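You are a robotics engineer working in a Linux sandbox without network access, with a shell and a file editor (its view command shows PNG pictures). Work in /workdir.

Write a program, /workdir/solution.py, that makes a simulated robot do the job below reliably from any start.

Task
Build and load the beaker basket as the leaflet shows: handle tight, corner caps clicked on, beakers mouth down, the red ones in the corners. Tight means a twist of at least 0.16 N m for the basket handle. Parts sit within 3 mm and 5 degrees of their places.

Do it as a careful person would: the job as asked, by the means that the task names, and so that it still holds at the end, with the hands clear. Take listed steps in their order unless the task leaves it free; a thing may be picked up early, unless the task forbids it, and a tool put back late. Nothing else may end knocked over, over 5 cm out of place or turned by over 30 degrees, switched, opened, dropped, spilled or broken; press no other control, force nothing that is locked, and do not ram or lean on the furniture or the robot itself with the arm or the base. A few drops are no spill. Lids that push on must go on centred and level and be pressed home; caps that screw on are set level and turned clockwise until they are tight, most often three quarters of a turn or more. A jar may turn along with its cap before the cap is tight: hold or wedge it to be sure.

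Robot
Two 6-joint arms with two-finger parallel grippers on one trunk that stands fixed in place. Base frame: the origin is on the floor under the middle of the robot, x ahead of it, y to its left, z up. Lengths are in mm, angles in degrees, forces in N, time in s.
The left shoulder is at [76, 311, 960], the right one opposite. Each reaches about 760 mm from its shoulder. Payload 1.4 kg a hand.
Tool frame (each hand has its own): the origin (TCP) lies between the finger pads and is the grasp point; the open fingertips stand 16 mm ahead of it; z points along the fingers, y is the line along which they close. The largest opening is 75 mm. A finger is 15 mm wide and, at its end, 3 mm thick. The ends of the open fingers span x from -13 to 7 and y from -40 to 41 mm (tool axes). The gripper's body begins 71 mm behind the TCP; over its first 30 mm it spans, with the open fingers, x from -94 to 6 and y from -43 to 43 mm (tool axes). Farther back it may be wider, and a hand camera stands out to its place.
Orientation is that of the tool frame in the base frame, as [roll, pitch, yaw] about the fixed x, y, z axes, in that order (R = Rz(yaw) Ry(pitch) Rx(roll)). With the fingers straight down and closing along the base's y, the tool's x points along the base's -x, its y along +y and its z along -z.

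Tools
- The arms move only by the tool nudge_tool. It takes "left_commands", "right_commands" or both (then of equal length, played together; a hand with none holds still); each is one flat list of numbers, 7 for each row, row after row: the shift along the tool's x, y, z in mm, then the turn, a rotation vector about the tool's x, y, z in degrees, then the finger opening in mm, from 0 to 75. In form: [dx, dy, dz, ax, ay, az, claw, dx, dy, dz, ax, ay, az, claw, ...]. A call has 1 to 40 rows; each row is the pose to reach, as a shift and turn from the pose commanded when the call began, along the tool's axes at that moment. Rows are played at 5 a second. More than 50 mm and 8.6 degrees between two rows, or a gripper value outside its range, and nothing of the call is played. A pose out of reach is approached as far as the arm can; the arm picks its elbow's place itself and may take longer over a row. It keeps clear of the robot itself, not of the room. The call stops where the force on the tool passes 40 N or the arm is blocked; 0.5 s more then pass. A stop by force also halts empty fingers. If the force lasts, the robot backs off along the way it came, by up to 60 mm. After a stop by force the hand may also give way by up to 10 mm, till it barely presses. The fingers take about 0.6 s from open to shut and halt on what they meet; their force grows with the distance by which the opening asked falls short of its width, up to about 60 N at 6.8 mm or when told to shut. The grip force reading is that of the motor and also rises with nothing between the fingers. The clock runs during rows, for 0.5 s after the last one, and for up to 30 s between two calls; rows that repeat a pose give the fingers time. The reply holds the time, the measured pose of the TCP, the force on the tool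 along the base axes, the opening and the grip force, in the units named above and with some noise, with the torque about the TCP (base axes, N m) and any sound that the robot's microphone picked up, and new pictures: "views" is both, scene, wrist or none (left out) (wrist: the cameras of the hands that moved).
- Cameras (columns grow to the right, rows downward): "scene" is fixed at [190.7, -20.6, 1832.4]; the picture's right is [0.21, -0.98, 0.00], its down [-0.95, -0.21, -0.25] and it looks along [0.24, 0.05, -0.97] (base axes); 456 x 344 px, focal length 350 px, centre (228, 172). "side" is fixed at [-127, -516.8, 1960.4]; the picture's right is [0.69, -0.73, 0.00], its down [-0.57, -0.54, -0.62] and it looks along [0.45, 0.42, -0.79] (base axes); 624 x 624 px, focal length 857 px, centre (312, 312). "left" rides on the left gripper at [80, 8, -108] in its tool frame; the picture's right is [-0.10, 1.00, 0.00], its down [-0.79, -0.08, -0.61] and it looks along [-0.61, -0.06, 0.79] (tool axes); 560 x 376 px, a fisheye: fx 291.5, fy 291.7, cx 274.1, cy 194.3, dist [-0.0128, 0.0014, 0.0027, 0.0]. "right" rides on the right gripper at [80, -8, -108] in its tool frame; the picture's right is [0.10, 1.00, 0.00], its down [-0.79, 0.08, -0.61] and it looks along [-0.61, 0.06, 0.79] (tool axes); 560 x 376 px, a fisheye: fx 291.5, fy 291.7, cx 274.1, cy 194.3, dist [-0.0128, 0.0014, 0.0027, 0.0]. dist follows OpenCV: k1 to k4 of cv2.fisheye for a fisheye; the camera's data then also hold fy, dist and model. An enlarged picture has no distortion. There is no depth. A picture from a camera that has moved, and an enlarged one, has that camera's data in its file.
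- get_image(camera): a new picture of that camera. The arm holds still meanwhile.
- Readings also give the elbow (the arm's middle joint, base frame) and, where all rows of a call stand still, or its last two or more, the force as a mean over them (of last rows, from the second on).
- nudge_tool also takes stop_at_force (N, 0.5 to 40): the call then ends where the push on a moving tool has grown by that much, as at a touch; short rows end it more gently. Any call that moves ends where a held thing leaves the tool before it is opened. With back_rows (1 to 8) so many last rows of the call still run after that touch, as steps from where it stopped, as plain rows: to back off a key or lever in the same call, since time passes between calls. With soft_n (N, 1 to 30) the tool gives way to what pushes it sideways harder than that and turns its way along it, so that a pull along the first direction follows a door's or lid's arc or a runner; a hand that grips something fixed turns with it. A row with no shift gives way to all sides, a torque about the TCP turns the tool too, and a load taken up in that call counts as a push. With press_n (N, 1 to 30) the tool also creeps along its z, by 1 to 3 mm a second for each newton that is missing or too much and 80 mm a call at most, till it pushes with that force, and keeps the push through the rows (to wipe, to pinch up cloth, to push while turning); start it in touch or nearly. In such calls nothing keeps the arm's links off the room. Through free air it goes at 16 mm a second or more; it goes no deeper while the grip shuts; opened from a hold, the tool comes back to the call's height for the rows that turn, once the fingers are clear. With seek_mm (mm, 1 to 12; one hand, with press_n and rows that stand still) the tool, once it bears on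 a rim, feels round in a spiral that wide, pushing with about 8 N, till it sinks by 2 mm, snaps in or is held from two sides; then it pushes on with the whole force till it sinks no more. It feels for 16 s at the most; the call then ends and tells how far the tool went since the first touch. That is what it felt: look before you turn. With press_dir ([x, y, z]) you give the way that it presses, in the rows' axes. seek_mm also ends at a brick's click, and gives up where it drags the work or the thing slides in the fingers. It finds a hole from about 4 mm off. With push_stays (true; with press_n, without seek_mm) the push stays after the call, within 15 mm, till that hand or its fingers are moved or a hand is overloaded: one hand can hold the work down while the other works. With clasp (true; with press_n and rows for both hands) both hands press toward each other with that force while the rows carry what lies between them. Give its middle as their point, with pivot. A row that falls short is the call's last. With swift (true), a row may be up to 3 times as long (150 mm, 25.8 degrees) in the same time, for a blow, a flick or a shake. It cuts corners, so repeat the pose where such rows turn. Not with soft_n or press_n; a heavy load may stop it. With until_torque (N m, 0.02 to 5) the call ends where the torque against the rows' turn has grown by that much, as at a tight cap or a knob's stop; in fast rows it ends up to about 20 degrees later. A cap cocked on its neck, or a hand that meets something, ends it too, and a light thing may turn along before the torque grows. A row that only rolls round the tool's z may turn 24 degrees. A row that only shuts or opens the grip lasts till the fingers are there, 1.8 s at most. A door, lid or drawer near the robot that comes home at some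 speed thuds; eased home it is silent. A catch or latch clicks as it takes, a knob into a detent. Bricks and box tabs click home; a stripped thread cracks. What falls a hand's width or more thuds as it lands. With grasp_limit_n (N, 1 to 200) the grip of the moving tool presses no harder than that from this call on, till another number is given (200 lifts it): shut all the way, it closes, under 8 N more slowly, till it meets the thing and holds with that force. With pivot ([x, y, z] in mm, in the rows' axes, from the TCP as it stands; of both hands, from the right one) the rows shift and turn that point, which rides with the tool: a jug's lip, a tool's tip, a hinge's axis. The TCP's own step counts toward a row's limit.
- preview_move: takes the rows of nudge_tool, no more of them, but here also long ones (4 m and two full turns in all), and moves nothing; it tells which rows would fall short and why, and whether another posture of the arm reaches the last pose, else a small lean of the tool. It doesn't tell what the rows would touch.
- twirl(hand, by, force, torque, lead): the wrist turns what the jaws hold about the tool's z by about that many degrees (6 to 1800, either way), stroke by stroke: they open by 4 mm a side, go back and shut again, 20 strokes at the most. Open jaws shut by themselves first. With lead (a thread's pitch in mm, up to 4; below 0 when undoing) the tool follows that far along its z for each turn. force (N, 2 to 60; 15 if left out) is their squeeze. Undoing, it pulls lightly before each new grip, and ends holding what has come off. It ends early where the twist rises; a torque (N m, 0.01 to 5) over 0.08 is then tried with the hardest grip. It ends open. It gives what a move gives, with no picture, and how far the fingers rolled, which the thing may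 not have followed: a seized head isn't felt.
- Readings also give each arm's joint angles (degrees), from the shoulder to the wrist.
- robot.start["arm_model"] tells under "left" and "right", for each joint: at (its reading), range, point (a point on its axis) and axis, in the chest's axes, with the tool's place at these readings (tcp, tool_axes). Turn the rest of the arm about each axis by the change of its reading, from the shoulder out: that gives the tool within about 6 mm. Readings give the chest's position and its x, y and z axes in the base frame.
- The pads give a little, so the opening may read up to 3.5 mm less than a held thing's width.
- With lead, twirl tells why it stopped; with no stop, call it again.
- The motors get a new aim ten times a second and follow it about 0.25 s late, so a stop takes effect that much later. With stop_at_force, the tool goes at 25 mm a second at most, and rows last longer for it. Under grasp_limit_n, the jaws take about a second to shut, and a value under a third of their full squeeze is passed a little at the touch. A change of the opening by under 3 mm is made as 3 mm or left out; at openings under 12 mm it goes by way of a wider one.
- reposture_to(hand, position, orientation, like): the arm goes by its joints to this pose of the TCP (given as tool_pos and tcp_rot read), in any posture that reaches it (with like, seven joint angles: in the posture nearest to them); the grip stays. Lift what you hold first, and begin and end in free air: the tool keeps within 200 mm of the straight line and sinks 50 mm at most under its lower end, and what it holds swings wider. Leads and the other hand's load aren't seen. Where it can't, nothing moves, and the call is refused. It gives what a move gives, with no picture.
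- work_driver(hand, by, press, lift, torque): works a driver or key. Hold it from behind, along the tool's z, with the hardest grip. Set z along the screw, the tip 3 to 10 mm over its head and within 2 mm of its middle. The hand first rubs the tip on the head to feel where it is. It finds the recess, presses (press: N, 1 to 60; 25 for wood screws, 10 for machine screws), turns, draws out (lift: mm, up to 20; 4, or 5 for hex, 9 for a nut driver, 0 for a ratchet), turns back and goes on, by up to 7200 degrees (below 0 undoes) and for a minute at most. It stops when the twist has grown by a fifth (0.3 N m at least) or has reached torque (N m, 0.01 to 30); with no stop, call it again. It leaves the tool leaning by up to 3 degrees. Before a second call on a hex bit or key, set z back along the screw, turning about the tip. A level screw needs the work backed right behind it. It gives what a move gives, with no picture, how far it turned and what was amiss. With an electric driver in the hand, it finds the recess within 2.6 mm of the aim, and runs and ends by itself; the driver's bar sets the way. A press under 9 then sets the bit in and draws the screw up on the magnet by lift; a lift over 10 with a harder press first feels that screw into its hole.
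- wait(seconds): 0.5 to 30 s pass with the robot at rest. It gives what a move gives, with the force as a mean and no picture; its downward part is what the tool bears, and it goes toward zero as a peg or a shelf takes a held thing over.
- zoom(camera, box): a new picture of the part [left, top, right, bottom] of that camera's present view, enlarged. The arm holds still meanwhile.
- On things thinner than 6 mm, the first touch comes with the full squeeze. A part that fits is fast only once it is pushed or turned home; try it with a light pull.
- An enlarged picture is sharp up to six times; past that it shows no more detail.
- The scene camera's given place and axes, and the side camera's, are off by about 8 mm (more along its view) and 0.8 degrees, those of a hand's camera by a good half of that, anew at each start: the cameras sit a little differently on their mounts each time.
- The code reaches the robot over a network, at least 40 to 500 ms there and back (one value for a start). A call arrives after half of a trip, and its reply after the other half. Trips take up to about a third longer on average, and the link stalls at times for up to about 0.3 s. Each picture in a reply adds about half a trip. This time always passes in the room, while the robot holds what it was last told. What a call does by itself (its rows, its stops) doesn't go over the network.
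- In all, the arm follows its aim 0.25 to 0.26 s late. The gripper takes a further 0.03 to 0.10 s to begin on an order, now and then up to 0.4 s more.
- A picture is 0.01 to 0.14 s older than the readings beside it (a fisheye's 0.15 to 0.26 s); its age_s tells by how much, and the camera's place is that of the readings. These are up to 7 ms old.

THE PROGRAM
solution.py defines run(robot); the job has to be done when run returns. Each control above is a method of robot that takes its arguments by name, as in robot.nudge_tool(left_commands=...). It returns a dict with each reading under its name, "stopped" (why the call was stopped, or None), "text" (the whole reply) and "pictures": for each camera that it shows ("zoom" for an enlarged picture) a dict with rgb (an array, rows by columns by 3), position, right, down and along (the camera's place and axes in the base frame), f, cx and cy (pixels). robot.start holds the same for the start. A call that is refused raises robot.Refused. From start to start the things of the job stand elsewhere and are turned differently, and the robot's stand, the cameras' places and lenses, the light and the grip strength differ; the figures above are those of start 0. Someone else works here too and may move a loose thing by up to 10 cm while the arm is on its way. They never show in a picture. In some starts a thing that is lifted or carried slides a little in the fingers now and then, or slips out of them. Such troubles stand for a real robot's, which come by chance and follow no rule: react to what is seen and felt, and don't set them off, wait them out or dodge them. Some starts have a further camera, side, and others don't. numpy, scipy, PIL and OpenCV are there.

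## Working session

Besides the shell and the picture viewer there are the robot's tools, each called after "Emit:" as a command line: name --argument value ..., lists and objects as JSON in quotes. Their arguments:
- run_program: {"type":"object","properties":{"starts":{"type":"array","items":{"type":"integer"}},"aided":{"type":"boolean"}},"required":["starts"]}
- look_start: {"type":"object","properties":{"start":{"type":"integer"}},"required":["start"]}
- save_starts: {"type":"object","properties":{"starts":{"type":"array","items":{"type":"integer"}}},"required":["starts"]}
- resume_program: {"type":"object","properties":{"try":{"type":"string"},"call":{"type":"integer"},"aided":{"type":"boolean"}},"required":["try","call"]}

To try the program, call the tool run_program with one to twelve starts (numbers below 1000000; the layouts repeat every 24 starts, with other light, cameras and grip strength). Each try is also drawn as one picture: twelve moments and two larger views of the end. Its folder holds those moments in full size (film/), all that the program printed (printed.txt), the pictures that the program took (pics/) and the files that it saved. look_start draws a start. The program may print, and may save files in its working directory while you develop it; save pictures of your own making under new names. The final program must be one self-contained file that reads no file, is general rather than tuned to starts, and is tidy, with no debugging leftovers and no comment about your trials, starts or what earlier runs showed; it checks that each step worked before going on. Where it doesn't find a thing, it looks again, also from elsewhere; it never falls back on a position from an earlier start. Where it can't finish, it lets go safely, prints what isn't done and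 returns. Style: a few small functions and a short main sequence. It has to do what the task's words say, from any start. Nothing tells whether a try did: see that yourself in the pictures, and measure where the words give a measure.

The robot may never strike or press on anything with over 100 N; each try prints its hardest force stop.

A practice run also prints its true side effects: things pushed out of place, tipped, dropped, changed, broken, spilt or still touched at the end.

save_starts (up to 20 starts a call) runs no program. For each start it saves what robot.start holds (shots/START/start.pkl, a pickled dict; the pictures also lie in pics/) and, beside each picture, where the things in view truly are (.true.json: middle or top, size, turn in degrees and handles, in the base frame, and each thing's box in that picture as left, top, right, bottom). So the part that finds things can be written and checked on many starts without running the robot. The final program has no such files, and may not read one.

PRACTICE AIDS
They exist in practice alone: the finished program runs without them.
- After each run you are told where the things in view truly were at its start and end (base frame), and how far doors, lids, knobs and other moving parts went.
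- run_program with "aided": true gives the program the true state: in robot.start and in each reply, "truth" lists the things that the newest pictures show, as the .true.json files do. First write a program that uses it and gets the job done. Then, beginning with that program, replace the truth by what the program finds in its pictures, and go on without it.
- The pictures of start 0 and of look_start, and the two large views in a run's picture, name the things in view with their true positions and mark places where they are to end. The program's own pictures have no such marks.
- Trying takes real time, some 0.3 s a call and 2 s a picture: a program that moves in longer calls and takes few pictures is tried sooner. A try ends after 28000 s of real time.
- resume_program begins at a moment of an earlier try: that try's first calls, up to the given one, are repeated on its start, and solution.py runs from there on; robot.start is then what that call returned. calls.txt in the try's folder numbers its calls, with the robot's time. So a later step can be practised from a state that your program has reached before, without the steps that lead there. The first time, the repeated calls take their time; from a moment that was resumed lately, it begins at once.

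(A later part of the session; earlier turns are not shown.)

```bash
cd /workdir; cat src/e_parts.py src/h_cell.py
```

```text
# ---------------------------------------------------------------- the parts in pictures

def outline(thing, view):
    """Points of the thing's outline in a view, with the picture normals that point inward."""
    found, rims = [], []
    for hull in thing.hulls:
        P = apply(thing.pose, hull)
        if view.scale(P).max() > view.f / 20:
            return np.zeros((0, 3)), np.zeros((0, 2))
        P = P[cv2.convexHull(view.px(P).astype('f4'), returnPoints=False)[:, 0]]
        uv, after = view.px(P), np.roll(P, -1, 0)
        inward = unit(np.roll(uv, -1, 0) - uv)[:, ::-1] * (-1, 1)
        length = np.r_[0, np.cumsum(norm(np.cross(after - P, unit(P - view.eye))))]
        at = np.interp(np.arange(.5, length[-1], 1.5 if thing.height < 30 else 3), length, np.arange(len(length)))
        edge = at.astype(int)
        found.append((P[edge] + (after - P)[edge] * (at - edge)[:, None], inward[edge]))
        rims.append((inward, (uv * inward).sum(1)))
    P, inward = map(np.vstack, zip(*found))
    beyond = view.px(P) - inward
    free = np.all([(beyond @ normal.T - level).min(1) < 0 for normal, level in rims], 0)
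    return P[free], inward[free]


def top_rim(thing, view):
    """Points round the flat top of a round part, with their picture normals."""
    P = apply(thing.pose, thing.hulls[-1][40:])[::1 if thing.height > 30 else 2]
    uv = view.px(P)
    return P, unit(np.roll(uv, 1, 0) - np.roll(uv, -1, 0))[:, ::-1] * (-1, 1)


def refit(thing, views, others, reaches, spread):
    """Moves the thing onto its outline in the views; gives the share of the outline that agrees, and its length.

    The share of a hidden thing is a half. From close by a flat top mirrors the room and loses its hue, so its rim is found by brightness.
    """
    def edges_at(T, reach):
        thing.pose, found = T, [np.zeros((0, 9))]
        for view in views:
            P, inward = outline(thing, view)
            parts = [(view.mask(thing.kind), P, inward, True)]
            if thing.round and thing.kind != 'black' and T[2, 2] > .9 and view.near:
                below = apply(inv(T), P)[:, 2] < thing.height - 1.5
                parts = [(view.mask(thing.kind), P[below], inward[below], True), (view.grey, *top_rim(thing, view), False)]
            for image, P, normal, signed in parts:
                seen = view.shows(P, [other for other in others if other.may_hide(thing, view.eye)])
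                if seen.any():
                    found.append(find_edges(view, image, P[seen], normal[seen], signed, reach, .1))
                    found[-1][:, 8] = np.maximum(found[-1][:, 8], .4 if view.near else .8)
        return np.vstack(found)

    thing.pose, _, agree = fit(thing.pose, thing.centre, edges_at, reaches, spread)
    return (agree.sum() + 2.5) / (len(agree) + 5), len(agree)


def resting_spread(thing, shift):
    """How far a thing that rests on the table may be from its guess, as an information matrix."""
    level = turn(2, np.degrees(np.arctan2(thing.pose[1, 0], thing.pose[0, 0])))
    if not thing.round:
        lie = 3, 10, 1
    elif abs(thing.pose[2, 2]) > .95:
        lie = 1.2, 1, 1
    else:
        lie = (1.2, 4, 4) if thing.centre[2] < 32 else (8, 12, 12)
    axes = np.kron(np.eye(2), level)
    return axes @ np.diag(1 / np.square([shift, shift, *lie, shift])) @ axes.T


def resting_poses(kind, fallen):
    """The ways in which a thing may rest with its middle over the origin; one that has fallen may lean on others or lie on the basket."""
    yaws = np.arange(0, 360, 10)
    if kind in ('yellow', 'teal'):
        yaws = np.arange(-90, 90, 3)
        ways = [turn(2, yaws) @ turn(0, roll) for roll in (0, 15, -15, 32, -32) + (90, -90, 60, -60) * fallen]
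    elif kind == 'black':
        ways = [turn(2, yaws) @ turn(1, 88)] + [turn(2, [0])] * fallen
    else:
        ways = [turn(2, [0])] + [turn(2, yaws) @ turn(1, 90 if kind == 'green' else 95), turn(0, [180])] * fallen
    thing = Thing(kind)
    ways = [(R, 0 if thing.round else 4) for R in ways]
    if fallen and thing.round and kind != 'green':
        ways += [(turn(2, yaws[::2]) @ turn(1, tilt), low) for tilt, low in ((30, 5), (58, 5), (122, 5), (150, 5), (60, 30), (120, 30), (90, 45))]
    for R, low in ways:
        T = pose(R, -R @ thing.centre)
        yield shifted(T, Z * (low - apply(T[0], np.vstack(thing.hulls))[:, 2].min()))


def likeness(kind, views, others):
    """A function that tells how well points in space match the kind's colour in all views that have them."""
    images = []
    for view in views:
        if kind == 'black':
            mask, hidden = blur(view.mask(kind), view.detail * 3), view.cover(view.screens, 2)
        else:
            mask = cv2.dilate(view.mask(kind), np.ones((3, 3)))
            hidden = view.cover([*view.screens, *others]) & (mask < .3) | view.cover([o for o in others if o.kind == kind], 2)
        for colour in HUES:
            hidden |= (view.mask(colour) > .4) & (colour != kind)
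        images.append((view, np.where(hidden, 0, mask).astype('f4'), (~hidden).astype('f4')))

    def rate(P):
        total, count = np.zeros(P.shape[:-1]), np.full(P.shape[:-1], .5)
        for view, mask, free in images:
            uv, framed = view.px(P), view.frames(P)
            total += sample(mask, uv) * framed
            count += sample(free, uv) * framed
        return total / count
    return rate


def guesses(kind, rate, basket, fallen):
    """Resting poses all over the table and in the basket, the likeliest first."""
    model = Thing(kind)
    skin, ends = model.skin(), np.vstack(model.hulls)[::5 if model.round else 1]
    rim = ends - 4 * unit(ends - model.centre)
    shell = ends + 8 * unit((ends - model.centre) * (1, 1, .1))
    shell = shell[model.distance(shell) > 4]
    grid = np.mgrid[-205:300 if fallen else 250:3, -325:440 if fallen else 340:3, 0:1].reshape(3, -1).T
    away = np.abs(apply(inv(basket.pose), grid)).max(1)
    grid[away < WALL, 2] = FLOOR
    poses = []
    for T in resting_poses(kind, fallen):
        middle = apply(T[0], model.centre)
        value = rate(grid + middle) * ((away < WALL + 60) | (middle[2] < 32) | (abs(T[0, 2, 2]) > .95))
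        places = grid[np.argsort(-value)[:min((value > .12).sum(), 4000 if kind == 'black' else 800)]]
        few = [P[np.linspace(1, len(P) - 2, 4).astype(int)] for P in (skin, shell)]
        value = np.array([rate(places[:, None] + P) @ np.repeat([1, -.5], 4) for P in apply(T, np.vstack(few))]).T
        place, way = np.unravel_index(np.argsort(-value, None)[:700], value.shape)
        poses.append(shifted(T[way], places[place]))
    T = np.concatenate(poses)
    value = np.array([1, .6, -.8]) @ [rate(apply(T, P)).mean(1) for P in (skin, rim, shell)]
    return T[np.argsort(-value)[:(value > .2).sum()]]


def search(kind, views, others, fallen=False):
    """The likeliest thing of a kind that the views show apart from the others, the basket first, or None."""
    rate, tried, best = likeness(kind, views, others), [], (.55 if not fallen else .5 if kind == 'black' else .38, None)
    for T in guesses(kind, rate, others[0], fallen):
        thing = Thing(kind, T)
        if any(norm(thing.points() - before).mean() < 8 for before in tried) or any(overlap(thing, o) for o in others):
            continue
        tried.append(thing.points())
        for flip in (0, 180) if thing.round and abs(T[2, 2]) < .95 else (0,):
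            thing = Thing(kind, nudged(thing.pose, np.r_[0, 0, 0, flip * T[:3, 1]], thing.centre))
            share, length = refit(thing, views, others, (12, 12, 8) * fallen + (8, 5, 3, 3), resting_spread(thing, 10))
            likely = rate(apply(thing.pose, thing.skin())).mean()
            if share > best[0] and length > 20 and likely > .2 and not any(overlap(thing, other) for other in others):
                best = share, thing
        if len(tried) >= (2 if best[0] > .75 else 5 if best[0] > .58 else 25 if fallen else 10):
            break
    return best[1]


def overlap(thing, other):
    """Whether a good part of the thing lies in the other, or a round one runs through it."""
    if norm(thing.centre - other.centre) > 200:
        return False
    if thing.round and other.distance(apply(thing.pose, np.outer(range(10, int(thing.height) - 5, 3), Z))).min() < 0:
        return True
    slack = 4 if not other.round and other.kind == thing.kind else 0
    return (other.distance(apply(thing.pose, thing.skin())) < slack).mean() > .15


# ---------------------------------------------------------------- the work cell

def around(centre, half, height=0):
    return np.array([(a * half, b * half, z) for a, b in CORNERS + SIDES for z in (0, height)]) + centre


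class Cell:
    """The two arms, the fixed cameras and what is known of the things on the table."""

    def __init__(self, robot):
        self.robot, self.rng = robot, np.random.default_rng(0)
        self.arms = [Arm(robot, 'right'), Arm(robot, 'left')]
        self.cameras, self.loose, self.built, self.tight = {}, [], [], False
        self.basket, self.places = Thing('basket'), leaflet_places()

    def things(self, but=None):
        return [thing for thing in [self.basket, LEAFLET] + self.built + self.loose if thing is not but]

    def part_at(self, place):
        return next((thing for thing in self.built if norm(thing.centre - place.centre) < 15), None)

    def undone(self):
        """The places that still need work, in their order."""
        return [place for place in self.places if not self.part_at(place) or place.kind == 'black' and not self.tight]

    def book(self, thing, place):
        """Counts a loose thing as built in if it sits in this place; a cap has to click as well."""
        if sits(thing, place) and place.kind != 'green':
            thing.pose = thing.pose if thing.round else place.pose
            self.loose.remove(thing)
            self.built.append(thing)

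    def within_basket(self, thing):
        return np.abs(apply(inv(self.basket.pose), thing.centre)[:2]).max() < POST + 5

    def park(self, but=None):
        for arm in self.arms:
            if arm is not but and np.abs(arm.q - PARK).max() > 5:
                arm.travel(PARK, self.things())

    def fixed_view(self, camera, points, to_basket=None):
        whole = View(self.robot.start['pictures'][camera])
        to_basket = self.cameras[camera] if to_basket is None else to_basket
        whole.pose = to_basket @ whole.told
        view = zoom(self.robot, camera, whole.px(points))
        view.pose = to_basket @ view.told
        view.screens = [body for arm in self.arms for body in arm.bodies() if self.cameras]
        return view

    def register(self, camera, to_basket, half):
        """Finds the basket from a fixed camera; the first that sees it gives the arms their first guess."""
        view = self.fixed_view(camera, around(0, half), to_basket)
        if not find_basket(view, 1, half + 50):
            return False
        view = self.fixed_view(camera, around(0, 115, RIM), view.pose @ inv(view.told))
        match_basket(view, (3, 2, 1.5, 1), [20, 20, 20, 1, 1, 1])
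        self.cameras[camera] = to_basket = view.pose @ inv(view.told)
        if len(self.cameras) == 1:
            R = turn(2, rotvec(to_basket[:3, :3])[2])
            for arm in self.arms:
                arm.base = pose(R, R @ (arm.foot - inv(to_basket)[:3, 3]))
        return True

    def register_cameras(self):
        areas = [((480, 0), 250)] + [((x, y), 160) for x in (480, 380, 600) for y in (0, -170, 170)]
        for camera in [name for name in ('scene', 'side') if name in self.robot.start['pictures']]:
            guesses = [(T, half) for T in self.cameras.values() for half in (150, 220)]
            for to_basket, half in guesses or [(pose(p=-np.r_[middle, TABLE_GUESS]), half) for middle, half in areas]:
                if self.register(camera, to_basket, half):
                    break
        if not self.cameras:
            raise Trouble('the basket was not found')

    def vantages(self, arm, target, low, high, tilts=(0, 45), count=600):
        """Postures, well over the things, from which the hand's camera has the target in view."""
        draw = self.rng.uniform
        R = aim(draw(-100, 100, count), draw(*tilts, count), draw(-20, 20, count))
        ray = unit(np.c_[draw(-.3, .3, count), draw(-.45, -.1, count), np.ones(count)])
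        ray = (R @ arm.mount[:3, :3] @ ray[..., None])[..., 0]
        eye = target + ray * (draw(low, high, count) / np.minimum(ray[:, 2], -.01))[:, None]
        T = pose(R, eye - R @ arm.mount[:3, 3])
        q = arm.solve(T)
        q = q[(reachable(q) > 3) & (ray[:, 2] < -.55) & (T[:, 2, 3] > 150) & (T[:, 0, 3] < 70) & (q[:, 1] > 5)
              & (q[:, 0] > -30) & (q[:, 0] < 60) & (np.abs(q[:, 4] - 90) < 50)]
        return q[arm.clearance(q, 75, self.things()) > 20] if len(q) else q

    def calibrate(self, arm):
        """Shows the basket to the hand's camera in postures that differ as much as they can."""
        self.park(but=arm)
        choice = self.vantages(arm, np.zeros(3), 190, 290, count=3000)
        tour = [np.median(choice, 0)]
        for _ in range(12):
            tour.append(choice[np.min([norm((choice - q) / choice.std(0)) for q in tour], 0).argmax()])
        first, spare = tour[1:8], tour[8:]
        for q in [choice[norm(choice - tour[0]).argmin()]] + sorted(first, key=lambda q: q[5]) + spare:
            arm.travel(q, self.things())
            view = arm.picture(around(0, 105 if arm.sightings else 125, RIM))
            found = find_basket(view, 6)
            if found:
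                arm.learn(view, found[0])
            if len(arm.sightings) >= 8:
                return
        raise Trouble(f'the {arm.side} hand could not get its bearings')

    def overview(self, arm, target, half=170):
        """A wide picture of a part of the table from a hand's camera."""
        self.park(but=arm)
        choice = self.vantages(arm, np.r_[target, 0], 290, 380, tilts=(-25, 5))
        if not len(choice):
            return []
        arm.travel(choice[norm((choice - choice.mean(0)) / (choice.std(0) + 1)).argmin()], self.things())
        return [self.hand_view(arm, around(np.r_[target, 0], half, 60))]

    def table_views(self, *strips):
        return [self.fixed_view(camera, around((15, y, 0), 215, 70)) for camera in self.cameras for y in strips]

    def missing(self, kind):
        return COUNTS[kind] - sum(thing.kind == kind for thing in self.loose + self.built)

    def seek(self, views, fallen):
        for kind in COUNTS:
            while self.missing(kind) > 0 and (thing := search(kind, views, self.things(), fallen)):
                self.loose.append(thing)
        for thing in self.loose:
            refit(thing, views, self.things(thing), (4, 3), resting_spread(thing, 10))

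    def check_place(self, views, place):
        """Looks whether a part stands in the place that was worked on last."""
        thing = Thing(place.kind, place.pose)
        if not self.part_at(place) and refit(thing, views, self.things(), (4, 3, 2), resting_spread(thing, 3))[0] > .55:
            self.loose.append(thing)
            self.book(thing, place)

    def survey(self):
        """Finds all loose things anew, looking from more places while some are missing."""
        views = []
        self.follow_basket()
        for targets in ([(30, -210), (30, 210)], [(-130, -60), (130, 60)], [(130, -130), (-100, 230), (0, -1)]):
            for target in targets:
                views += self.overview(self.arms[int(target[1] > 0)], target)
            self.park()
            self.loose, seen = [], views + self.table_views(-150, 160)
            self.check_place(seen, self.undone()[0])
            for fallen in (False, True):
                self.seek(seen + self.table_views(*[280] * fallen), fallen)
                if not any(self.missing(kind) for kind in COUNTS):
                    return

    def inspect(self):
        """Looks at the beakers in the basket; those that don't sit well count as loose again."""
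        self.park()
        views = self.follow_basket()
        views = self.overview(self.arms[0], self.basket.pose[:2, 3], 125) + views
        for place in self.places:
            thing = self.part_at(place)
            if thing and place.kind in ('red', 'blue'):
                share, length = refit(thing, views, self.things(thing), (5, 3, 2, 1.5), resting_spread(thing, 3))
                if length > 20 and (share < .3 or not sits(thing, place, 2.6)):
                    self.built.remove(thing)
                    self.loose.append(thing)

    def follow_basket(self):
        """Moves the basket, with all that is in it, to where the fixed cameras have it; gives their views."""
        was = self.basket.pose
        views = [self.fixed_view(camera, around(was[:3, 3], 118, 85)) for camera in self.cameras]
        outside = self.loose + [arm.held[1] for arm in self.arms if arm.held]

        def trial(T, views):
            return locate_basket(views, T, outside + [Thing(thing.kind, T @ inv(was) @ thing.pose) for thing in self.built])

        T, share = trial(was, views)
        for doubt, reach in ((.65, 18), (.4, 108)):
            if share < doubt:
                wide = [self.fixed_view(camera, around(was[:3, 3], 220, 85)) for camera in self.cameras] if reach > 50 else views
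                found = max((trial(guess, wide) for guess in basket_guesses(wide, was, reach)), key=lambda found: found[1])
                if found[1] > max(share + .1, .5):
                    T, share = found
        push = T @ inv(was)
        if share > .4 and norm(apply(push, self.basket.points()) - self.basket.points()).max() > .8:
            for thing in [self.basket] + self.built + self.places:
                thing.pose = push @ thing.pose
        return views

    def hand_view(self, arm, points):
        """A picture from the hand's camera, set right by as much of the basket as it shows."""
        view = arm.picture(points)
        guess, others = view.pose, self.built + self.loose + ([arm.held[1]] if arm.held else [])
        known, agree = match_basket(view, (4, 2.5, 1.5), [1.5, 1.5, 1.5, .25, .25, .25], self.basket, others)
        if agree.sum() > 60 and agree.mean() > .45 or agree.sum() > 25 and agree.mean() > .55:
            arm.learn(view, known)
        else:
            view.pose = guess
        view.screens = [hand_shape(arm.width, arm.tool)]
        return view

    def close_views(self, arm, thing):
        points = thing.centre + (thing.points() - thing.centre) * (1 + 25 / thing.radius)
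        views = self.follow_basket()
        if not self.within_basket(thing):
            views = [self.fixed_view(camera, points) for camera in self.cameras]
        return [self.hand_view(arm, np.vstack([points, around(thing.centre * (1, 1, 0), 45)]))] + views

    def approaches(self, thing, moved, leaving=False, partners=None, more=()):
        """Each arm's approach to a thing, with the grips that also serve at the other end of the move."""
        others = [*self.things(moved), *more] + [RACK] * thing.round
        allowed = [np.isfinite(partner.cost) for partner in partners] if partners else [True, True]
        return [Approach(arm, thing, others, leaving, some) for arm, some in zip(self.arms, allowed)]

    def free_spots(self, thing, count):
        """The thing at rest in places on the table that have room around them; one that has fallen may also lie."""
        others, ways, spots = self.things(thing) + [RACK], list(resting_poses(thing.kind, not stands(thing))), []
        for _ in range(100 * count):
            way = self.rng.permutation(ways[int(thing.kind != 'black' and not stands(thing) and self.rng.random() < .8)])[0]
            spot = Thing(thing.kind, shifted(way, np.r_[self.rng.uniform(*TABLE), 0]))
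            skin = apply(spot.pose, spot.skin())
            if (np.clip(skin[:, :2], *TABLE) == skin[:, :2]).all():
                spots.append((min(other.distance(skin).min() for other in others), spot))
        spots = sorted(spots, key=lambda spot: -min(spot[0], 28))[:count]
        return [spot for room, spot in spots if room > 10]

    def relays(self, thing, place):
        """Moves of a thing to spots on the table, each with what it costs to get on to the place that way."""
        takes, leaves = self.approaches(thing, thing), self.approaches(place, thing, True)
        for spot in self.free_spots(thing, 10 if stands(thing) else 50):
            move = best_move(takes, self.approaches(spot, thing, True, takes))
            if np.isfinite(move.cost):
                onward = best_move(self.approaches(spot, thing, False, leaves), leaves).cost
                move.cost = 4 + .5 * move.cost + min(onward, 60 + spot.centre[0] / 10)
                yield move

    def early_moves(self):
        """Moves that fetch a cap from behind the basket before the dividers and the handle bar the way."""
        for cap in self.loose:
            if cap.kind == 'green' and cap.centre[0] > POST:
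                now, later = [min(take.cost.min() for take in self.approaches(cap, cap, more=more)) for more in ([], self.places[:5])]
                if later > max(now + 2, 6):
                    return list(self.relays(cap, self.places[5]))
        return []

    def plan(self, place):
        """The best way to bring a loose thing to a place, or else a move that makes the work easier."""
        things = [thing for thing in self.loose if thing.kind == place.kind]
        things = ([thing for thing in things if norm(thing.centre - place.centre) < 30]
                  or [thing for thing in things if self.within_basket(thing)] or things)
        if not things:
            raise Trouble(f'no {NAMES[place.kind]} was found')
        moves = self.early_moves()
        if not moves:
            takes = [take for thing in things for take in self.approaches(thing, thing)]
            moves = [best_move(takes, self.approaches(place, things[0] if len(things) == 1 else None, True))]
            if moves[0].cost > EASY and place.round:
                moves += self.relays(min(takes, key=lambda take: take.cost.min()).thing, place)
        move = min(moves, key=lambda move: move.cost)
        if not np.isfinite(move.cost):
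            raise Trouble(f'no way to bring a {NAMES[place.kind]} to its place')
        return move


def stands(thing):
    return thing.pose[2, 2] > .9


def sits(thing, place, slack=2.):
    """Whether a part is in its place, as far as the pictures can tell; they show heights and a divider's ends less well."""
    miss = (thing.centre - place.centre) @ place.pose[:3, :3] * (1 if place.round else .3, 1, .4)
    return norm(miss) < (slack if place.kind in ('red', 'blue') else 4) and thing.pose[2, 2] > np.cos(np.radians(4))


def leaflet_places():
    """Where the parts belong, in the leaflet's order; of a kind the far ones come first."""
    places = [Thing('yellow', pose(p=(0, side * SLOT, FLOOR))) for side in (1, -1)]
    places += [Thing('teal', pose(turn(2, 90), (side * SLOT, 0, FLOOR))) for side in (1, -1)]
    places += [Thing('black', pose(p=BOSS * Z))] + [Thing('green', pose(p=(a * POST, b * POST, RIM))) for a, b in CORNERS]
    cells = sorted(CORNERS + SIDES, key=lambda cell: (-cell[0], cell[1]))
    return places + [Thing('red' if a and b else 'blue', pose(p=(a * CELL, b * CELL, FLOOR))) for a, b in cells]


TABLE_GUESS, TABLE, EASY = 745, ((-175, -280), (90, 290)), 12
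COUNTS = {'red': 4, 'blue': 4, 'yellow': 2, 'teal': 2, 'green': 4, 'black': 1}
NAMES = {'red': 'red beaker', 'blue': 'blue beaker', 'yellow': 'yellow divider', 'teal': 'teal divider',
         'green': 'corner cap', 'black': 'handle'}
```

```bash
cd /workdir; cat src/f_arm.py
```

```text
# ---------------------------------------------------------------- an arm

LIMITS = np.array([(-140, 165), (-80, 110), (24, 168), (-84, 84), (8, 172), (-113, 113)], float)
STIFFNESS = np.radians([80, 80, 80, 12, 10, 10]) * 1000
SAG = np.array([0, 1.7, .7, 2.5, 2, 2]) / 1000
PAD = np.array([-1, 0, 9.])
PARK = np.array([-40, 6, 98, 74, 90, -40.])
FRICTION = np.array([[.5, 1.15, .9, .8, .75, .7], [.5, 1.55, 1.1, 1.1, .8, .7]])
MODEL_USUAL = np.r_[np.zeros(18), .2, .05]
MODEL_SPREAD = np.r_[[2] * 6, 3, 3, 7, [.4] * 3, 20, 20, 15, .4, .4, 1.5, .1, .05]
FINGER = np.array([(16, 3, -7), (10, 3.4, -12), (4, 4, -17), (-4, 4.8, -24), (-13, 6, -32), (-23, 8.5, -40), (-34, 13, -50),
                   (-46, 20, -60), (-55, 25, -68), (-71, 26, -94)])  # sections: z, thickness, x of the back edge


def hand_shape(opening, T):
    slices = [box(z0, z1, (6 - back) / 2, thick / 2, (6 + back) / 2, side * (opening + thick) / 2)
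              for (z1, _, _), (z0, thick, back) in zip(FINGER, FINGER[1:]) for side in (-1, 1)]
    return Thing('hand', T, slices + [box(-101, -71, 50, 47, -44), box(-190, -101, 32, 32, -44)])


def hand_balls(opening):
    """Balls (x, y, z, radius) that fill the fingers, their slides, the gripper and its camera."""
    balls = [(x, side * (opening + thick) / 2, z - 1.5, thick / 2) for z, thick, back in FINGER[:-1] for side in (-1, 1)
             for x in np.linspace(6 - thick / 2, back + thick / 2, 5)]
    balls += [(x, side * (opening / 2 + y), -61, 9) for x in (-87, -74) for y in (7, 19) for side in (-1, 1)]
    balls += [(x, y, -86, 17) for x in (-79, -56, -32, -9) for y in (-33, -11, 11, 33)]
    balls += [(-44, 0, z, 34) for z in (-115, -145, -175)] + [(x, 0, -122, 9) for x in (5, 25, 45, 65)]
    return np.array(balls + [(86, y, -118, 19) for y in (-7, 7)], float)


def rod(a, b, half):
    z = unit(b - a)
    y = unit(np.cross(z, X + Y))
    return Thing('link', pose(np.c_[np.cross(y, z), y, z], a), [box(-half, norm(b - a) + half, half, half)])


class Arm:
    """Moves in joint space with its friction made up for, and learns where its hand truly is."""

    def __init__(self, robot, side):
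        self.robot, self.side, self.sign = robot, side, 1 if side == 'right' else -1
        self.lens = robot.start['pictures'][side]
        self.foot = np.r_[robot.start['arm_model'][side]['point'][0][:2], robot.start['chest position'][2]]
        self.base, self.model, self.fix, self.sightings = pose(p=self.foot), MODEL_USUAL.copy(), np.eye(4), []
        self.drags, self.balks = [], []
        self.q, self.slack, self.claw, self.held, self.sounds = None, np.zeros(6), 75, None, ''
        self.read(robot.start)
        self.mount = inv(self.nominal(self.q)) @ View(self.lens).told
        self.reset(PARK)

    def nominal(self, q):
        return shifted(links(q, self.sign)[0], self.foot)

    def read(self, reply):
        """Takes the joint angles from a reply, sharpened by the places of tool and elbow."""
        q = np.array(reply[self.side + '_joint angles'])[JOINTS]
        T, points, axes = links(q, self.sign)
        upper = np.cross(axes, points[2] - points) * np.c_[[1, 1, 0, 0, 0, 0]]
        J = np.radians(np.c_[np.cross(axes, T[:3, 3] - points), upper])
        miss = np.r_[reply[self.side + '_tool_pos'] - T[:3, 3], reply[self.side + '_elbow'] - points[2]]
        q += np.linalg.solve(J @ J.T + 9 * np.eye(6), J @ (miss - np.tile(self.foot, 2)))
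        if self.q is not None:
            self.slack = np.clip(self.slack + (self.q - q) / .25, -1, 1)
        self.q, self.width, self.reply = q, reply[self.side + '_gripper_width'], reply

    def errors(self, q, slack, model):
        """How far the joints truly stand from their readings: offsets, play and sag."""
        T, points, axes = links(q, self.sign)
        middle = T[..., None, :3, 3] + (T[..., :3, :3] @ (-40, 0, -85))[..., None, :]
        lever = np.cross(middle - points, axes)[..., 2]
        return model[:6] + np.r_[model[18], [model[19]] * 5] * slack + SAG * lever

    def stand(self, model):
        return nudged(self.base, model[12:18], np.zeros(3))

    def camera(self, q, slack, model):
        T = links(q + self.errors(q, slack, model), self.sign)[0]
        return self.stand(model) @ T @ self.mount @ pose(rot(model[9:12]), model[6:9])

    def chain(self, q):
        """True tool pose, joint points and joint axes at joint readings q."""
        T, points, axes = links(q + self.errors(q, self.slack, self.model), self.sign)
        stand = self.fix @ self.stand(self.model)
        return stand @ T, apply(stand, points), axes @ stand[:3, :3].T

    @property
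    def tool(self):
        return self.chain(self.q)[0]

    def solve(self, T):
        q = solve_links(inv(self.fix @ self.stand(self.model)) @ T, self.sign)
        return q - self.errors(q - self.model[:6], self.slack, self.model)

    def jacobian(self, q, point):
        """Shift of a point of the hand (mm) and turn (degrees) for a degree of each joint."""
        _, points, axes = self.chain(q)
        return np.c_[np.radians(np.cross(axes, point - points)), axes].T

    def bodies(self):
        T, points, _ = self.chain(self.q)
        return [hand_shape(self.width, T)] + [rod(a, b, 36) for a, b in zip(points[1:4], points[2:5])]

    def learn(self, view, known):
        """Fits joint errors, camera mount and base to all sightings of the basket."""
        doubt = inv(known + 1e-6 * np.eye(6)) + np.diag(np.square([.4, .4, .4, .1, .1, .1]))
        self.sightings.append((self.q, self.slack, view.pose, np.linalg.cholesky(inv(doubt)).T))
        q, slack, seen, white = map(np.array, zip(*self.sightings))

        def misses(model):
            D = seen @ inv(self.camera(q, slack, model))
            return (white @ np.c_[D[:, :3, 3], rotvec(D[:, :3, :3])][..., None])[..., 0]

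        for _ in range(3):
            miss = misses(self.model)
            weight = np.repeat(1 / (1 + (norm(miss) / 6) ** 2 * (len(q) > 5)), 6)
            J = np.array([(miss - misses(self.model + .01 * e)).ravel() * 100 for e in np.eye(20)])
            self.model += np.linalg.solve(J * weight @ J.T + np.diag(MODEL_SPREAD ** -2.),
                                          J @ (weight * miss.ravel()) + (MODEL_USUAL - self.model) / MODEL_SPREAD ** 2)
        self.fix = view.pose @ inv(self.camera(self.q, self.slack, self.model))

    def picture(self, points):
        """An enlarged picture from the hand's camera that spans these points as far as it can."""
        C = self.fix @ self.camera(self.q, self.slack, self.model)
        Q = apply(inv(C), points)
        angle = np.minimum(np.arctan2(norm(Q[:, :2]), Q[:, 2]), .75)
        uv = (self.lens['cx'], self.lens['cy']) + self.lens['f'] * angle[:, None] * unit(Q[:, :2])
        view = zoom(self.robot, self.side, uv)
        view.pose, view.screens = C, [hand_shape(self.width, self.tool)]
        return view

    def reset(self, q):
        """Makes q the commanded posture, whatever was commanded before."""
        T = self.nominal(q)
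        angles = Rotation.from_matrix(T[:3, :3]).as_euler('xyz', degrees=True)
        try:
            self.read(self.robot.reposture_to(hand=self.side, position=T[:3, 3].tolist(), orientation=angles.tolist(),
                                              like=np.insert(q, 2, 0).tolist()))
            self.sent = np.array(q)
        except self.robot.Refused:
            self.sent = self.q

    def send(self, commands, **options):
        """Plays joint commands, five a second."""
        commands, rows = np.vstack([self.sent, commands]), []
        commands[1:] = np.clip(commands[1:], LIMITS[:, 0] - (3, 3, 7, 3, 3, 3), LIMITS[:, 1] + 3)
        T = self.nominal(commands)
        D = inv(T[:-1]) @ T[1:]
        for a, b, parts in zip(commands, commands[1:], np.maximum(norm(D[:, :3, 3]) / 44, norm(rotvec(D[:, :3, :3])) / 7.8)):
            rows += list(np.linspace(a, b, int(parts) + 2)[1:])
        for part in np.array_split(rows, (len(rows) - 1) // 40 + 1):
            D = inv(self.nominal(self.sent)) @ self.nominal(part)
            steps = np.c_[D[:, :3, 3], rotvec(D[:, :3, :3]), np.full(len(D), self.claw)]
            reply = self.robot.nudge_tool(**{self.side + '_commands': steps.ravel().tolist()}, **options)
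            self.read(reply)
            self.sent = part[-1]
            self.sounds += reply.get('heard', '')
            if 'left the tool' in reply['text']:
                self.held = None
            if reply['stopped'] or 'out of reach' in reply['text']:
                self.reset(self.q)
                raise Trouble(reply['stopped'] or 'a pose was out of reach')

    def drag(self, q, ways):
        """What the commands have to lead by for the joints to move these ways, from what it took in like postures."""
        total, count = FRICTION.copy(), np.ones((2, 6))
        for posture, felt, lead in self.drags:
            weight = (.03 + 2 * np.exp(-(norm(posture - q) / 28) ** 2)) * np.array([felt > 0, felt < 0])
            total, count = total + weight * lead * felt, count + weight
        forth, back = total / count
        return (np.sign(ways) * (forth + back) + forth - back) / 2

    def lead(self, q, force, point=PAD):
        """What the commands have to lead by for a point of the tool to push with a force."""
        return np.degrees(force @ self.jacobian(q, apply(self.chain(q)[0], point))[:3]) / STIFFNESS

    def glide(self, path, pace=1., **options):
        """Follows joint waypoints from where the arm stands."""
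        path = np.vstack([self.q, path])
        shift = norm(np.diff(self.nominal(path)[:, :3, 3], axis=0))
        length = np.r_[0, np.cumsum(np.maximum(np.abs(np.diff(path, axis=0)).max(1) / 6, shift / 36) + 1e-6)]
        share = np.linspace(0, 1, int(1.2 * length[-1] / pace) + 4)
        share -= .13 * np.sin(2 * np.pi * share)
        rows = np.array([np.interp(share * length[-1], length, joint) for joint in path.T]).T
        ways, run = np.zeros((len(rows), 6)), np.zeros(6)
        for k, step in enumerate(np.diff(rows, axis=0) * (np.ptp(path, axis=0) > .08), 1):
            run = np.where(run * step < -1e-6, 0, run) + step
            ways[k] = run
        drag = self.drag(rows[-1], ways)
        commands = rows + drag
        self.send([*commands[1:], commands[-1], rows[-1] + drag[0]], **options)
        if pace >= .5:
            self.drags.append((self.q, np.sign(run) * (np.abs(run) > .7), drag[-1] + np.clip(rows[-1] - self.q, -.8, .8)))

    def line(self, goals, pace=1., **options):
        """Takes the tool straight to a pose, or through several."""
        stops = [self.tool, *np.reshape(goals, (-1, 4, 4))]
        path = self.solve(np.array([nudged(A, t * offset(B, A, A[:3, 3]), A[:3, 3])
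                                    for A, B in zip(stops, stops[1:]) for t in np.linspace(.2, 1, 5)]))
        if reachable(path[-1]) < -2:
            raise Trouble('a place is out of reach')
        self.glide(path[reachable(path) > -6], pace, **options)

    def align(self, goal, point, within, yaw=0., level=3.):
        """Brings the tool to a pose till a point that it carries is within so many mm of its place, seen from above.

        The last millimetres are left to the wrist, and the height to the shoulder: their steps are the finest.
        """
        weights, spare = np.array([1, 1, .4, .3, .3, .3 + yaw]), np.zeros(6)
        for attempt in range(9):
            here = apply(self.tool @ inv(goal), point)
            miss, leeway = offset(goal, self.tool, here), within * (1 + attempt / 10)
            if norm(miss[:2]) < leeway and abs(miss[5]) * yaw < leeway and abs(miss[2]) < level and norm(miss[3:5]) < 1.8:
                return
            if norm(miss[:2]) > 6 or abs(miss[2]) > 9 or norm(miss[3:5]) > 1.8:
                self.line(goal, .5)
                if norm(miss[:3]) > 10 and norm(apply(self.tool @ inv(goal), point) - here) < 1.5:
                    raise Trouble('something is in the way of the hand')
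                continue
            J = self.jacobian(self.q, here) * (0, abs(miss[2]) > level - .4, 0, 1, 1, 1)
            step = np.linalg.lstsq(J * weights[:, None], miss * weights)[0]
            ask, before = (step + spare * (spare * step > 0)) * (np.abs(step) > .1), self.q
            self.glide(self.q + ask, .5)
            spare = np.clip(ask - (self.q - before), -.4, .4) * (np.abs(self.q - before) < .15)

    def push(self, force, point, sweep=np.zeros((3, 3))):
        """Pushes with a point of the tool, adds these side forces one after the other, and eases off."""
        onward = np.linalg.solve(self.jacobian(self.q, apply(self.tool, point)), np.r_[unit(force), 0, 0, 0])
        lead = self.lead(self.q, force, point) + self.drag(self.q, onward) * np.minimum(np.abs(onward) / .04, 1) * (0, 1, 0, 0, 0, 0)
        ramp = np.linspace(0, 1, int(norm(force) / 4) + 3)[1:, None]
        ease = np.linspace(1, 0, int(norm(force) / 10) + 2)[1:, None]
        self.send(self.q + np.vstack([ramp * lead, [lead + self.lead(self.q, side, point) for side in sweep], ease * lead]))

    def rise(self, height):
        """Takes the fingers straight up to a height, or as far as they get; what they hold may hang 35 mm lower."""
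        low = self.tool[2, 3]
        if self.held:
            low = min(low, apply(self.tool @ self.held[0], np.vstack(self.held[1].hulls))[:, 2].min() + 35)
        goals = shifted(self.tool, np.linspace(0, height - low, 9)[1:, None] * Z)
        goals = goals[reachable(self.solve(goals)) > -1]
        if height > low + 5 and len(goals):
            self.line(goals[-1], .6)

    def holds(self):
        return self.held is not None and self.width > 1.5

    def grip(self, opening, limit=200):
        self.claw = opening
        self.send([self.sent] * 2, grasp_limit_n=limit)

    def clearance(self, q, opening, things, load=None, table=True):
        """Least room between the arm in postures q and the table or the things; load is (pose in hand, thing)."""
        T, points, _ = self.chain(np.atleast_2d(q))
        balls = hand_balls(opening)
        if load:
            skin = apply(load[0], np.vstack([load[1].skin(), np.vstack(load[1].hulls)[::5 if load[1].round else 1]]))
            balls = np.vstack([balls, np.c_[skin, np.zeros(len(skin))]])
        P = np.concatenate([apply(T, balls[:, :3]), points[:, 3:5], points[:, 2:4].mean(1, keepdims=True)], 1)
        radius = np.broadcast_to(np.r_[balls[:, 3], 40, 40, 40], P.shape[:2])
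        room = P[..., 2] - radius if table else np.full(radius.shape, 25.)
        for thing in things:
            corners = thing.points()
            near = ((P > corners.min(0) - 65) & (P < corners.max(0) + 65)).all(-1) & (P[..., 2] - radius < corners[:, 2].max() + 25)
            room[near] = np.minimum(room[near], thing.distance(P[near]) - radius[near])
        return np.minimum(room.min(1), 25)

    def routes(self, goal):
        """Joint paths to a posture, the low ones first; a load is kept close over the table where it can be."""
        share, T = np.linspace(0, 1, 40), self.chain(np.linspace(self.q, goal, 40))[0]
        if self.held:
            line = np.linspace(*T[[0, -1], :3, 3], 40)
            aside = np.outer(np.sin(np.pi * share ** 1.5), np.cross(Z, line[-1] - line[0]))
            arches = [np.outer(np.minimum(np.minimum(share / up, (1 - share) / down), 1), rise * Z) + swerve * aside
                      for rise in range(10, 125, 14) for up in (.05, .2, .5) for down in (.05, .2) for swerve in (0, -.2, .2)]
            for arch in sorted(arches, key=lambda arch: np.abs(arch).sum(0) @ (.3, .3, 1) + 20 * arch[:, 2].max()):
                path = self.solve(pose(T[:, :3, :3], line + arch))
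                if reachable(path).min() > min(reachable(path[[0, -1]]).min() / 2, 8):
                    yield path
        for height in (0, 130, 170, 210, 250, 300):
            a, b = np.maximum(height - T[[0, -1], 2, 3], 0)[:, None] / 7.5 * (0, -1, 0, 1, 0, 0) + (self.q, goal)
            yield np.clip(np.vstack([np.linspace(self.q, a, 5), np.linspace(a, b, 30), np.linspace(b, goal, 5)]), *LIMITS.T)

    def travel(self, goal, things):
        """Goes to a posture, as high over the things as it takes; away from both ends it keeps more room."""
        self.fix, trials = np.eye(4), []
        for path in self.routes(goal):
            room = np.minimum(self.clearance(path, max(self.width, 0), things, self.held), body_room(path))
            gone = np.r_[0, np.cumsum(norm(np.diff(self.nominal(path)[:, :3, 3], axis=0)))] / 5
            need = np.minimum(np.minimum(room[0] + gone, room[-1] + gone[-1] - gone), 22) - 2
            trials.append(((room - need).min(), room, path))
            if trials[-1][0] >= 0:
                break
        _, room, path = max(trials, key=lambda trial: trial[0])
        if room.min() < min(room[0], room[-1], 7) - 2:
            raise Trouble('no free way')
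        self.glide(path, .5 if self.held else 1)


def body_room(q):
    """Room that the hand has to spare toward the robot's own stand and shoulder."""
    P = apply(links(q, 1)[0], [(76, 0, -129), (-62, 0, -88)])
    stand, shoulder = outside(P[..., 0] - 89, P[..., 2] + 118), outside(norm(P[..., :2]) - 31, P[..., 2] - 48)
    return (np.minimum(stand, shoulder) - (47, 88)).min(-1)


def reachable(q):
    """About how many degrees the postures keep from the joints' limits and the robot's body; below 0 where they are beyond."""
    return np.minimum(np.minimum(q - LIMITS[:, 0], LIMITS[:, 1] - q).min(-1), body_room(q) / 3)


def zoom(robot, camera, uv):
    size = np.array(robot.start['pictures'][camera]['rgb'].shape[1::-1])
    low = np.clip(uv.min(0) - 6, 0, size - 50)
    high = np.clip(uv.max(0) + 6, low + 50, size)
    return View(robot.zoom(camera=camera, box=[int(v) for v in (*low, *high)])['pictures']['zoom'])
```

```bash
cd /workdir; cat src/g_plan.py src/j_main.py
```

```text
# ---------------------------------------------------------------- choosing a grip

LIFT, KNOB = 62, 95
WIDTHS = {'yellow': 4, 'teal': 4, 'red': 40, 'blue': 40, 'green': 20, 'black': 31}


@cache
def grips(kind):
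    """Tool poses in a thing's frame, closing along its y, and what each costs. The dear ones are for awkward cases."""
    usual, other = np.arange(-70, 71, 5), np.arange(30, 331, 10)
    if kind in ('yellow', 'teal'):
        ways = [((x, 0, z), aim(0, range(-20, 61, 5)), abs(x) / 25 + (z - 42) / 3) for x in (0, -15, 15, -48, 48) for z in (42, 46)]
    elif kind == 'black':
        ways = [((0, 0, KNOB), aim(0, range(-95, 96, 5)), 0)]
        skewed = [(turn(0, skew) @ aim(0, np.r_[-140:-99:5, 100:141:3]), 20 + abs(skew) / 15) for skew in (0, -10, 10, -20, 20, -28, 28)]
        ways += [(8 * Z - 3 * R[..., 2], R, cost) for R, cost in skewed]
    elif kind == 'green':
        ways = [(Z * (5 + 7 * np.abs(aim(0, usual)[:, 2]).sum(1, keepdims=True)), aim(0, usual), 0)]
        ways += [(10 * Z - 4 * aim(0, other)[..., 2], aim(0, other), 8)]
    else:
        ways = [(58 * Z, aim(0, usual), 0), (63 * Z, aim(0, usual), 1.5), (48 * Z - 5 * aim(0, other)[..., 2], aim(0, other), 8),
                (12 * Z, aim(0, 180 + usual[::2]), 8)]
    return (np.concatenate([pose(R, point - R @ PAD) for point, R, _ in ways]),
            np.concatenate([np.full(len(R), cost) for _, R, cost in ways]))


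def stances(thing):
    """The poses that the thing may be taken to have, by its symmetry; a leaning divider rights itself in the grip."""
    T, up = thing.pose, thing.pose[:3, 2]
    if thing.round and abs(up[2]) > .95:
        R = turn(2, np.arange(0, 360, 10)) @ turn(0, 0 if up[2] > 0 else 180)
        return pose(R, thing.centre - R @ Z * thing.height / 2)
    if thing.round:
        side = unit(np.cross(Z, up))
        return pose(np.c_[np.cross(side, up), side, up], T[:3, 3]) @ pose(turn(2, np.add.outer([0, 180], [0, -5, 5, -11, 11, -18, 18]).ravel()))
    roll = np.degrees(np.arcsin(T[2, 1]))
    R = turn(0, -roll * (np.array([0, .4, .8]) if abs(roll) > 12 else np.ones(1)))
    return (T @ pose(R, 43 * (Z - R @ Z)) @ pose(turn(2, [[0], [180]]))).reshape(-1, 4, 4)


def rising(T):
    """The way out for a thing in this pose."""
    return np.where(T[..., 2:3, 2] > .8, T[..., :3, 2], Z)


class Approach:
    """How one arm best takes or leaves a thing, for each of its grips: cost, the thing's stance and the opening."""

    def __init__(self, arm, thing, others, leaving, allowed):
        self.arm, self.thing = arm, thing
        grip, self.stances = grips(thing.kind)[0], stances(thing)
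        T, up = self.stances[:, None] @ grip, rising(self.stances)[:, None]
        q, high = arm.solve(T), arm.solve(shifted(T, LIFT * up))
        margin = np.minimum(reachable(q), reachable(high))
        tilt = np.degrees(np.arccos(-T[..., 2, 2].clip(-1, 1)))
        cost = (tilt / 40) ** 2 + 4 / np.maximum(margin + 2, 2) + (q[..., 5] / 110) ** 2 + ((q[..., 4] - 90) / 70) ** 2
        cost += (np.maximum(72 - q[..., 2], 0) / (14 if leaving else 22)) ** 2
        cost += thing.round * (T[..., 2, 1] / .15) ** 2
        cost += sum(2 * np.exp(-(norm(q - posture) / 20) ** 2) for posture in arm.balks)
        able = (margin > 1) & (tilt < 72) & (q[..., 0] > -35) & (q[..., 0] < 75) & allowed
        able &= cost <= np.sort(np.where(able, cost, 99), 0)[min(11, len(cost) - 1)]
        room, opening = np.full(cost.shape, -9.), np.zeros(cost.shape)
        for gap in (5,) if leaving else (10, 6.5, 4, 2.5):
            wide = WIDTHS[thing.kind] + 2 * gap
            todo = able & (room < gap)
            if todo.any():
                stages = [(0, wide), (.2, wide), (.5, wide)] + [(up, WIDTHS[thing.kind] - 2) for up in (.1, .35, .65)]
                free = np.min([arm.clearance(q[todo] + (high - q)[todo] * up, span, others, table=False) for up, span in stages], 0)
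                if not leaving:
                    free = np.minimum(free, 1.3 * arm.clearance(q[todo], wide, [thing], table=False))
                free[arm.clearance(q[todo], wide, []) < 1.5] = -9
                opening[todo] = np.where(free > room[todo], wide, opening[todo])
                room[todo] = np.maximum(free, room[todo])
        cost = np.where(room > -1.5, cost + 12 / np.maximum(room + 1, 1) + 10 * np.maximum(.5 - room, 0), np.inf)
        self.stance = cost.argmin(0)
        best = self.stance, np.arange(len(grip))
        self.cost, self.opening, self.room = cost[best], opening[best], room[best]


class Move:
    """One arm's best way of taking a thing from where it is to a place."""

    def __init__(self, take, leave):
        self.arm, self.thing, self.place = take.arm, take.thing, leave.thing
        poses, cost = grips(self.thing.kind)
        total = cost + take.cost + leave.cost
        k = total.argmin()
        self.cost, self.grip, self.opening = total[k], poses[k], take.opening[k]
        self.start, self.turn = take.stances[take.stance[k]], inv(self.place.pose) @ leave.stances[leave.stance[k]]
        self.rooms = take.room[k], leave.room[k]

    @property
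    def end(self):
        return self.place.pose @ self.turn

    def reverse(self):
        """Makes the place that the thing came from its goal."""
        self.place, self.turn = Thing(self.thing.kind, self.start), np.eye(4)


def best_move(takes, leaves):
    return min((Move(take, leave) for take in takes for leave in leaves if take.arm is leave.arm), key=lambda move: move.cost)


# ---------------------------------------------------------------- the job

SETTERS = {'yellow': set_divider, 'teal': set_divider, 'black': set_handle, 'green': set_cap, 'red': set_beaker, 'blue': set_beaker}


def fill(cell, place):
    """Brings a part to its place, or to a spot from which that is easier; a posture in which this fails is noted."""
    move = cell.plan(place)
    arm = move.arm
    arm.balks.append(arm.solve(move.start @ move.grip))
    take(cell, move)
    arm.balks[-1] = arm.solve(move.end @ move.grip)
    for attempt in range(4):
        if attempt == 3:
            move.reverse()
        try:
            if attempt:
                arm.rise(CLEAR)
            else:
                arm.line(shifted(arm.tool, LIFT * rising(move.start)), .6)
            (SETTERS[place.kind] if move.place is place else set_down)(cell, move)
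            break
        except Trouble as trouble:
            if not arm.holds() or attempt == 3:
                raise
            print('Trying again:', trouble)
    release(cell, move)
    arm.balks.pop()


def let_go(cell):
    """Sets down whatever is still held, opens the hands and takes them clear."""
    for arm in cell.arms:
        if arm.holds():
            with suppress(Trouble):
                arm.line(shifted(arm.tool, (8 - arm.tool[2, 3]) * Z), .3, stop_at_force=8)
        arm.held = None
        with suppress(Trouble):
            if arm.claw == 0:
                arm.grip(min(arm.width + 12, 75))
            arm.rise(CLEAR)
    cell.park()


def build(cell):
    """Works through the leaflet; after a setback it clears its hands and looks over the table anew."""
    tries, lost = Counter(), True
    while cell.undone():
        place = cell.undone()[0]
        tries[place] += 1
        if tries[place] > 10:
            raise Trouble(f'a {NAMES[place.kind]} could not be put in place')
        try:
            if lost:
                let_go(cell)
                cell.survey()
                lost = False
            if cell.part_at(place):
                tighten(cell, cell.part_at(place))
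            else:
                fill(cell, place)
            if not cell.undone():
                cell.inspect()
        except Trouble as trouble:
            print('Setback:', trouble)
            lost = True


def run(robot):
    cell = Cell(robot)
    try:
        cell.register_cameras()
        for arm in cell.arms:
            cell.calibrate(arm)
        build(cell)
    except (Trouble, robot.Refused) as trouble:
        print('Giving up:', trouble)
    with suppress(Trouble, robot.Refused):
        let_go(cell)
    left = [NAMES[place.kind] for place in cell.undone()]
    print('Not done: ' + ', '.join(left) if left else 'The basket is built and loaded.')
```

```bash
cd /workdir; grep -hE "refit (red|blue|green|black|yellow|teal)" runs/031_*/out.txt runs/027_*/out.txt | sed -E 's/\[[0-9, ]+\] ([0-9.]+) ([0-9]+) at/\1 \2 at/' | awk '$5<40' | cut -c1-150 | head -50; echo; for d in runs/027_* runs/028_* runs/029_* runs/030_* runs/031_*; do grep STROKE $d/out.txt | tail -1 | sed -E 's/.*STROKE \[(.*)\] Fz.*/\1/' | awk '{printf "%s ", $NF}'; done; echo; grep -h "heard" runs/031_*/out.txt | awk '{print $NF}' | sort | uniq -c; grep -n "rooms" dev/*.py; python3 -m pyflakes --version
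```

```text
 874.1   refit red 0.24 8 at [ 62.22 -63.41  44.82] moved [ 0.06 -0.02  0.01 -0.   -0.   -0.  ]
 874.1   refit red 0.34 8 at [ 63.08 -64.01  45.08] moved [ 0.91 -0.62  0.29 -0.33 -0.56 -0.  ]
 896.1   refit red 0.31 7 at [ 62.87 -64.86  45.13] moved [ 0.01 -0.    0.   -0.   -0.   -0.  ]
 896.1   refit red 0.31 8 at [ 63.92 -65.59  45.47] moved [ 1.06 -0.73  0.36 -0.39 -0.66  0.  ]
 840.6   refit red 0.55 39 at [ 61.63 -63.29  41.99] moved [-0.04 -0.52 -1.83  4.03  3.54 -0.07]
1140.7   refit red 0.58 21 at [58.38 61.24 43.35] moved [-0.94 -0.94  0.03 -0.03  0.02  0.  ]
1140.7   refit red 0.68 21 at [58.18 61.09 44.33] moved [-1.12 -1.05  1.06 -1.44  1.28  0.  ]
1146.5   refit red 0.51 18 at [59.29 63.16 44.23] moved [0.18 0.18 0.02 0.   0.   0.  ]
1146.5   refit red 0.62 23 at [59.15 62.9  45.06] moved [ 0.1  -0.03  0.85 -3.15  3.41  0.07]
 874.1   refit green 0.78 32 at [141.13 -87.9   10.  ] moved [-0.75  0.08 -0.06  0.08  0.03 -0.01]
1104.4   refit red 0.50 0 at [ 55.14 -64.37  45.52] moved [ 0.  0.  0. -0. -0. -0.]
1104.4   refit red 0.50 0 at [ 55.14 -64.37  45.52] moved [ 0.  0.  0. -0. -0. -0.]
1107.4   refit red 0.61 28 at [61.3  62.05 44.62] moved [-0.07 -0.02  0.25 -0.03  0.03  0.  ]
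1107.4   refit red 0.77 26 at [60.98 61.75 45.85] moved [-0.36 -0.29  1.48 -1.03  1.02 -0.02]
 933.6   refit red 0.48 16 at [ 62.05 -65.54  42.34] moved [ 0.51 -0.01 -0.18 -0.    0.01  0.  ]
 933.6   refit red 0.51 17 at [ 63.31 -66.53  41.5 ] moved [ 1.76 -1.   -1.05  0.27  0.59  0.07]
 875.0   refit red 0.66 35 at [ 59.41 -62.66  45.89] moved [ 0.33 -0.15  0.08  0.01  0.02  0.  ]
 875.0   refit red 0.68 38 at [ 58.5  -62.03  45.84] moved [-0.58  0.48  0.07  1.94  2.64  0.  ]
 908.4   refit red 0.65 34 at [ 59.62 -62.66  43.62] moved [0.13 0.04 0.57 0.   0.01 0.  ]
 908.4   refit red 0.72 36 at [ 58.45 -61.8   43.56] moved [-1.01  0.89  0.58  1.66  2.29  0.02]
 946.5   refit red 0.69 32 at [ 59.99 -62.78  43.91] moved [ 0.62 -0.22  0.62  0.    0.02  0.  ]
 946.5   refit red 0.72 36 at [ 58.76 -61.97  44.05] moved [-0.56  0.56  0.82  2.56  3.44  0.03]
 973.2   refit red 0.69 34 at [ 61.14 -63.33  46.12] moved [ 0.66 -0.26  0.32  0.    0.01  0.  ]
 973.2   refit red 0.68 34 at [ 61.62 -63.86  46.48] moved [ 1.13 -0.78  0.7  -0.42 -0.63  0.  ]
1423.0   refit red 0.74 35 at [ 60.42 -63.75  45.97] moved [ 0.4  -0.1   0.24  0.   -0.   -0.  ]
1423.0   refit red 0.73 36 at [ 60.73 -64.06  46.2 ] moved [ 0.7  -0.4   0.49 -0.33 -0.78 -0.  ]
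1050.1   refit red 0.66 30 at [ 62.75 -62.75  44.73] moved [-0.63  0.58  0.7  -0.    0.01  0.  ]
1050.1   refit red 0.68 31 at [ 62.59 -62.61  45.62] moved [-0.77  0.71  1.6   0.3   0.71 -0.  ]
1054.5   refit red 0.65 31 at [ 63.34 -63.76  45.75] moved [-0.15  0.14  0.18  0.01  0.02  0.  ]
1054.5   refit red 0.78 31 at [ 66.1  -65.91  46.61] moved [ 2.58 -1.98  1.15 -1.27 -1.49  0.02]

31 34 34 33 34 35 32 34 35 68 35 33 34 35 32 34 33 64 34 33 32 34 34 34 
     48 'snap'
dev/dbg.py:77:    m = old(s, place); P('PLAN', m.thing.kind, m.place.pose[:3, 3], 'RELAY' * (m.place is not place), m.arm.side, 'from', m.thing.centre, 'tilt %.0f cost %.1f' % (np.degrees(np.arctan2(m.grip[0, 2], -m.grip[2, 2])), m.cost), 'at', apply(m.grip, PAD), 'rooms', np.array(m.rooms), 'open', m.opening, 'q', m.arm.solve(m.start @ m.grip).round(), m.arm.solve(m.end @ m.grip).round()); return m
python3.13: No module named pyflakes
```

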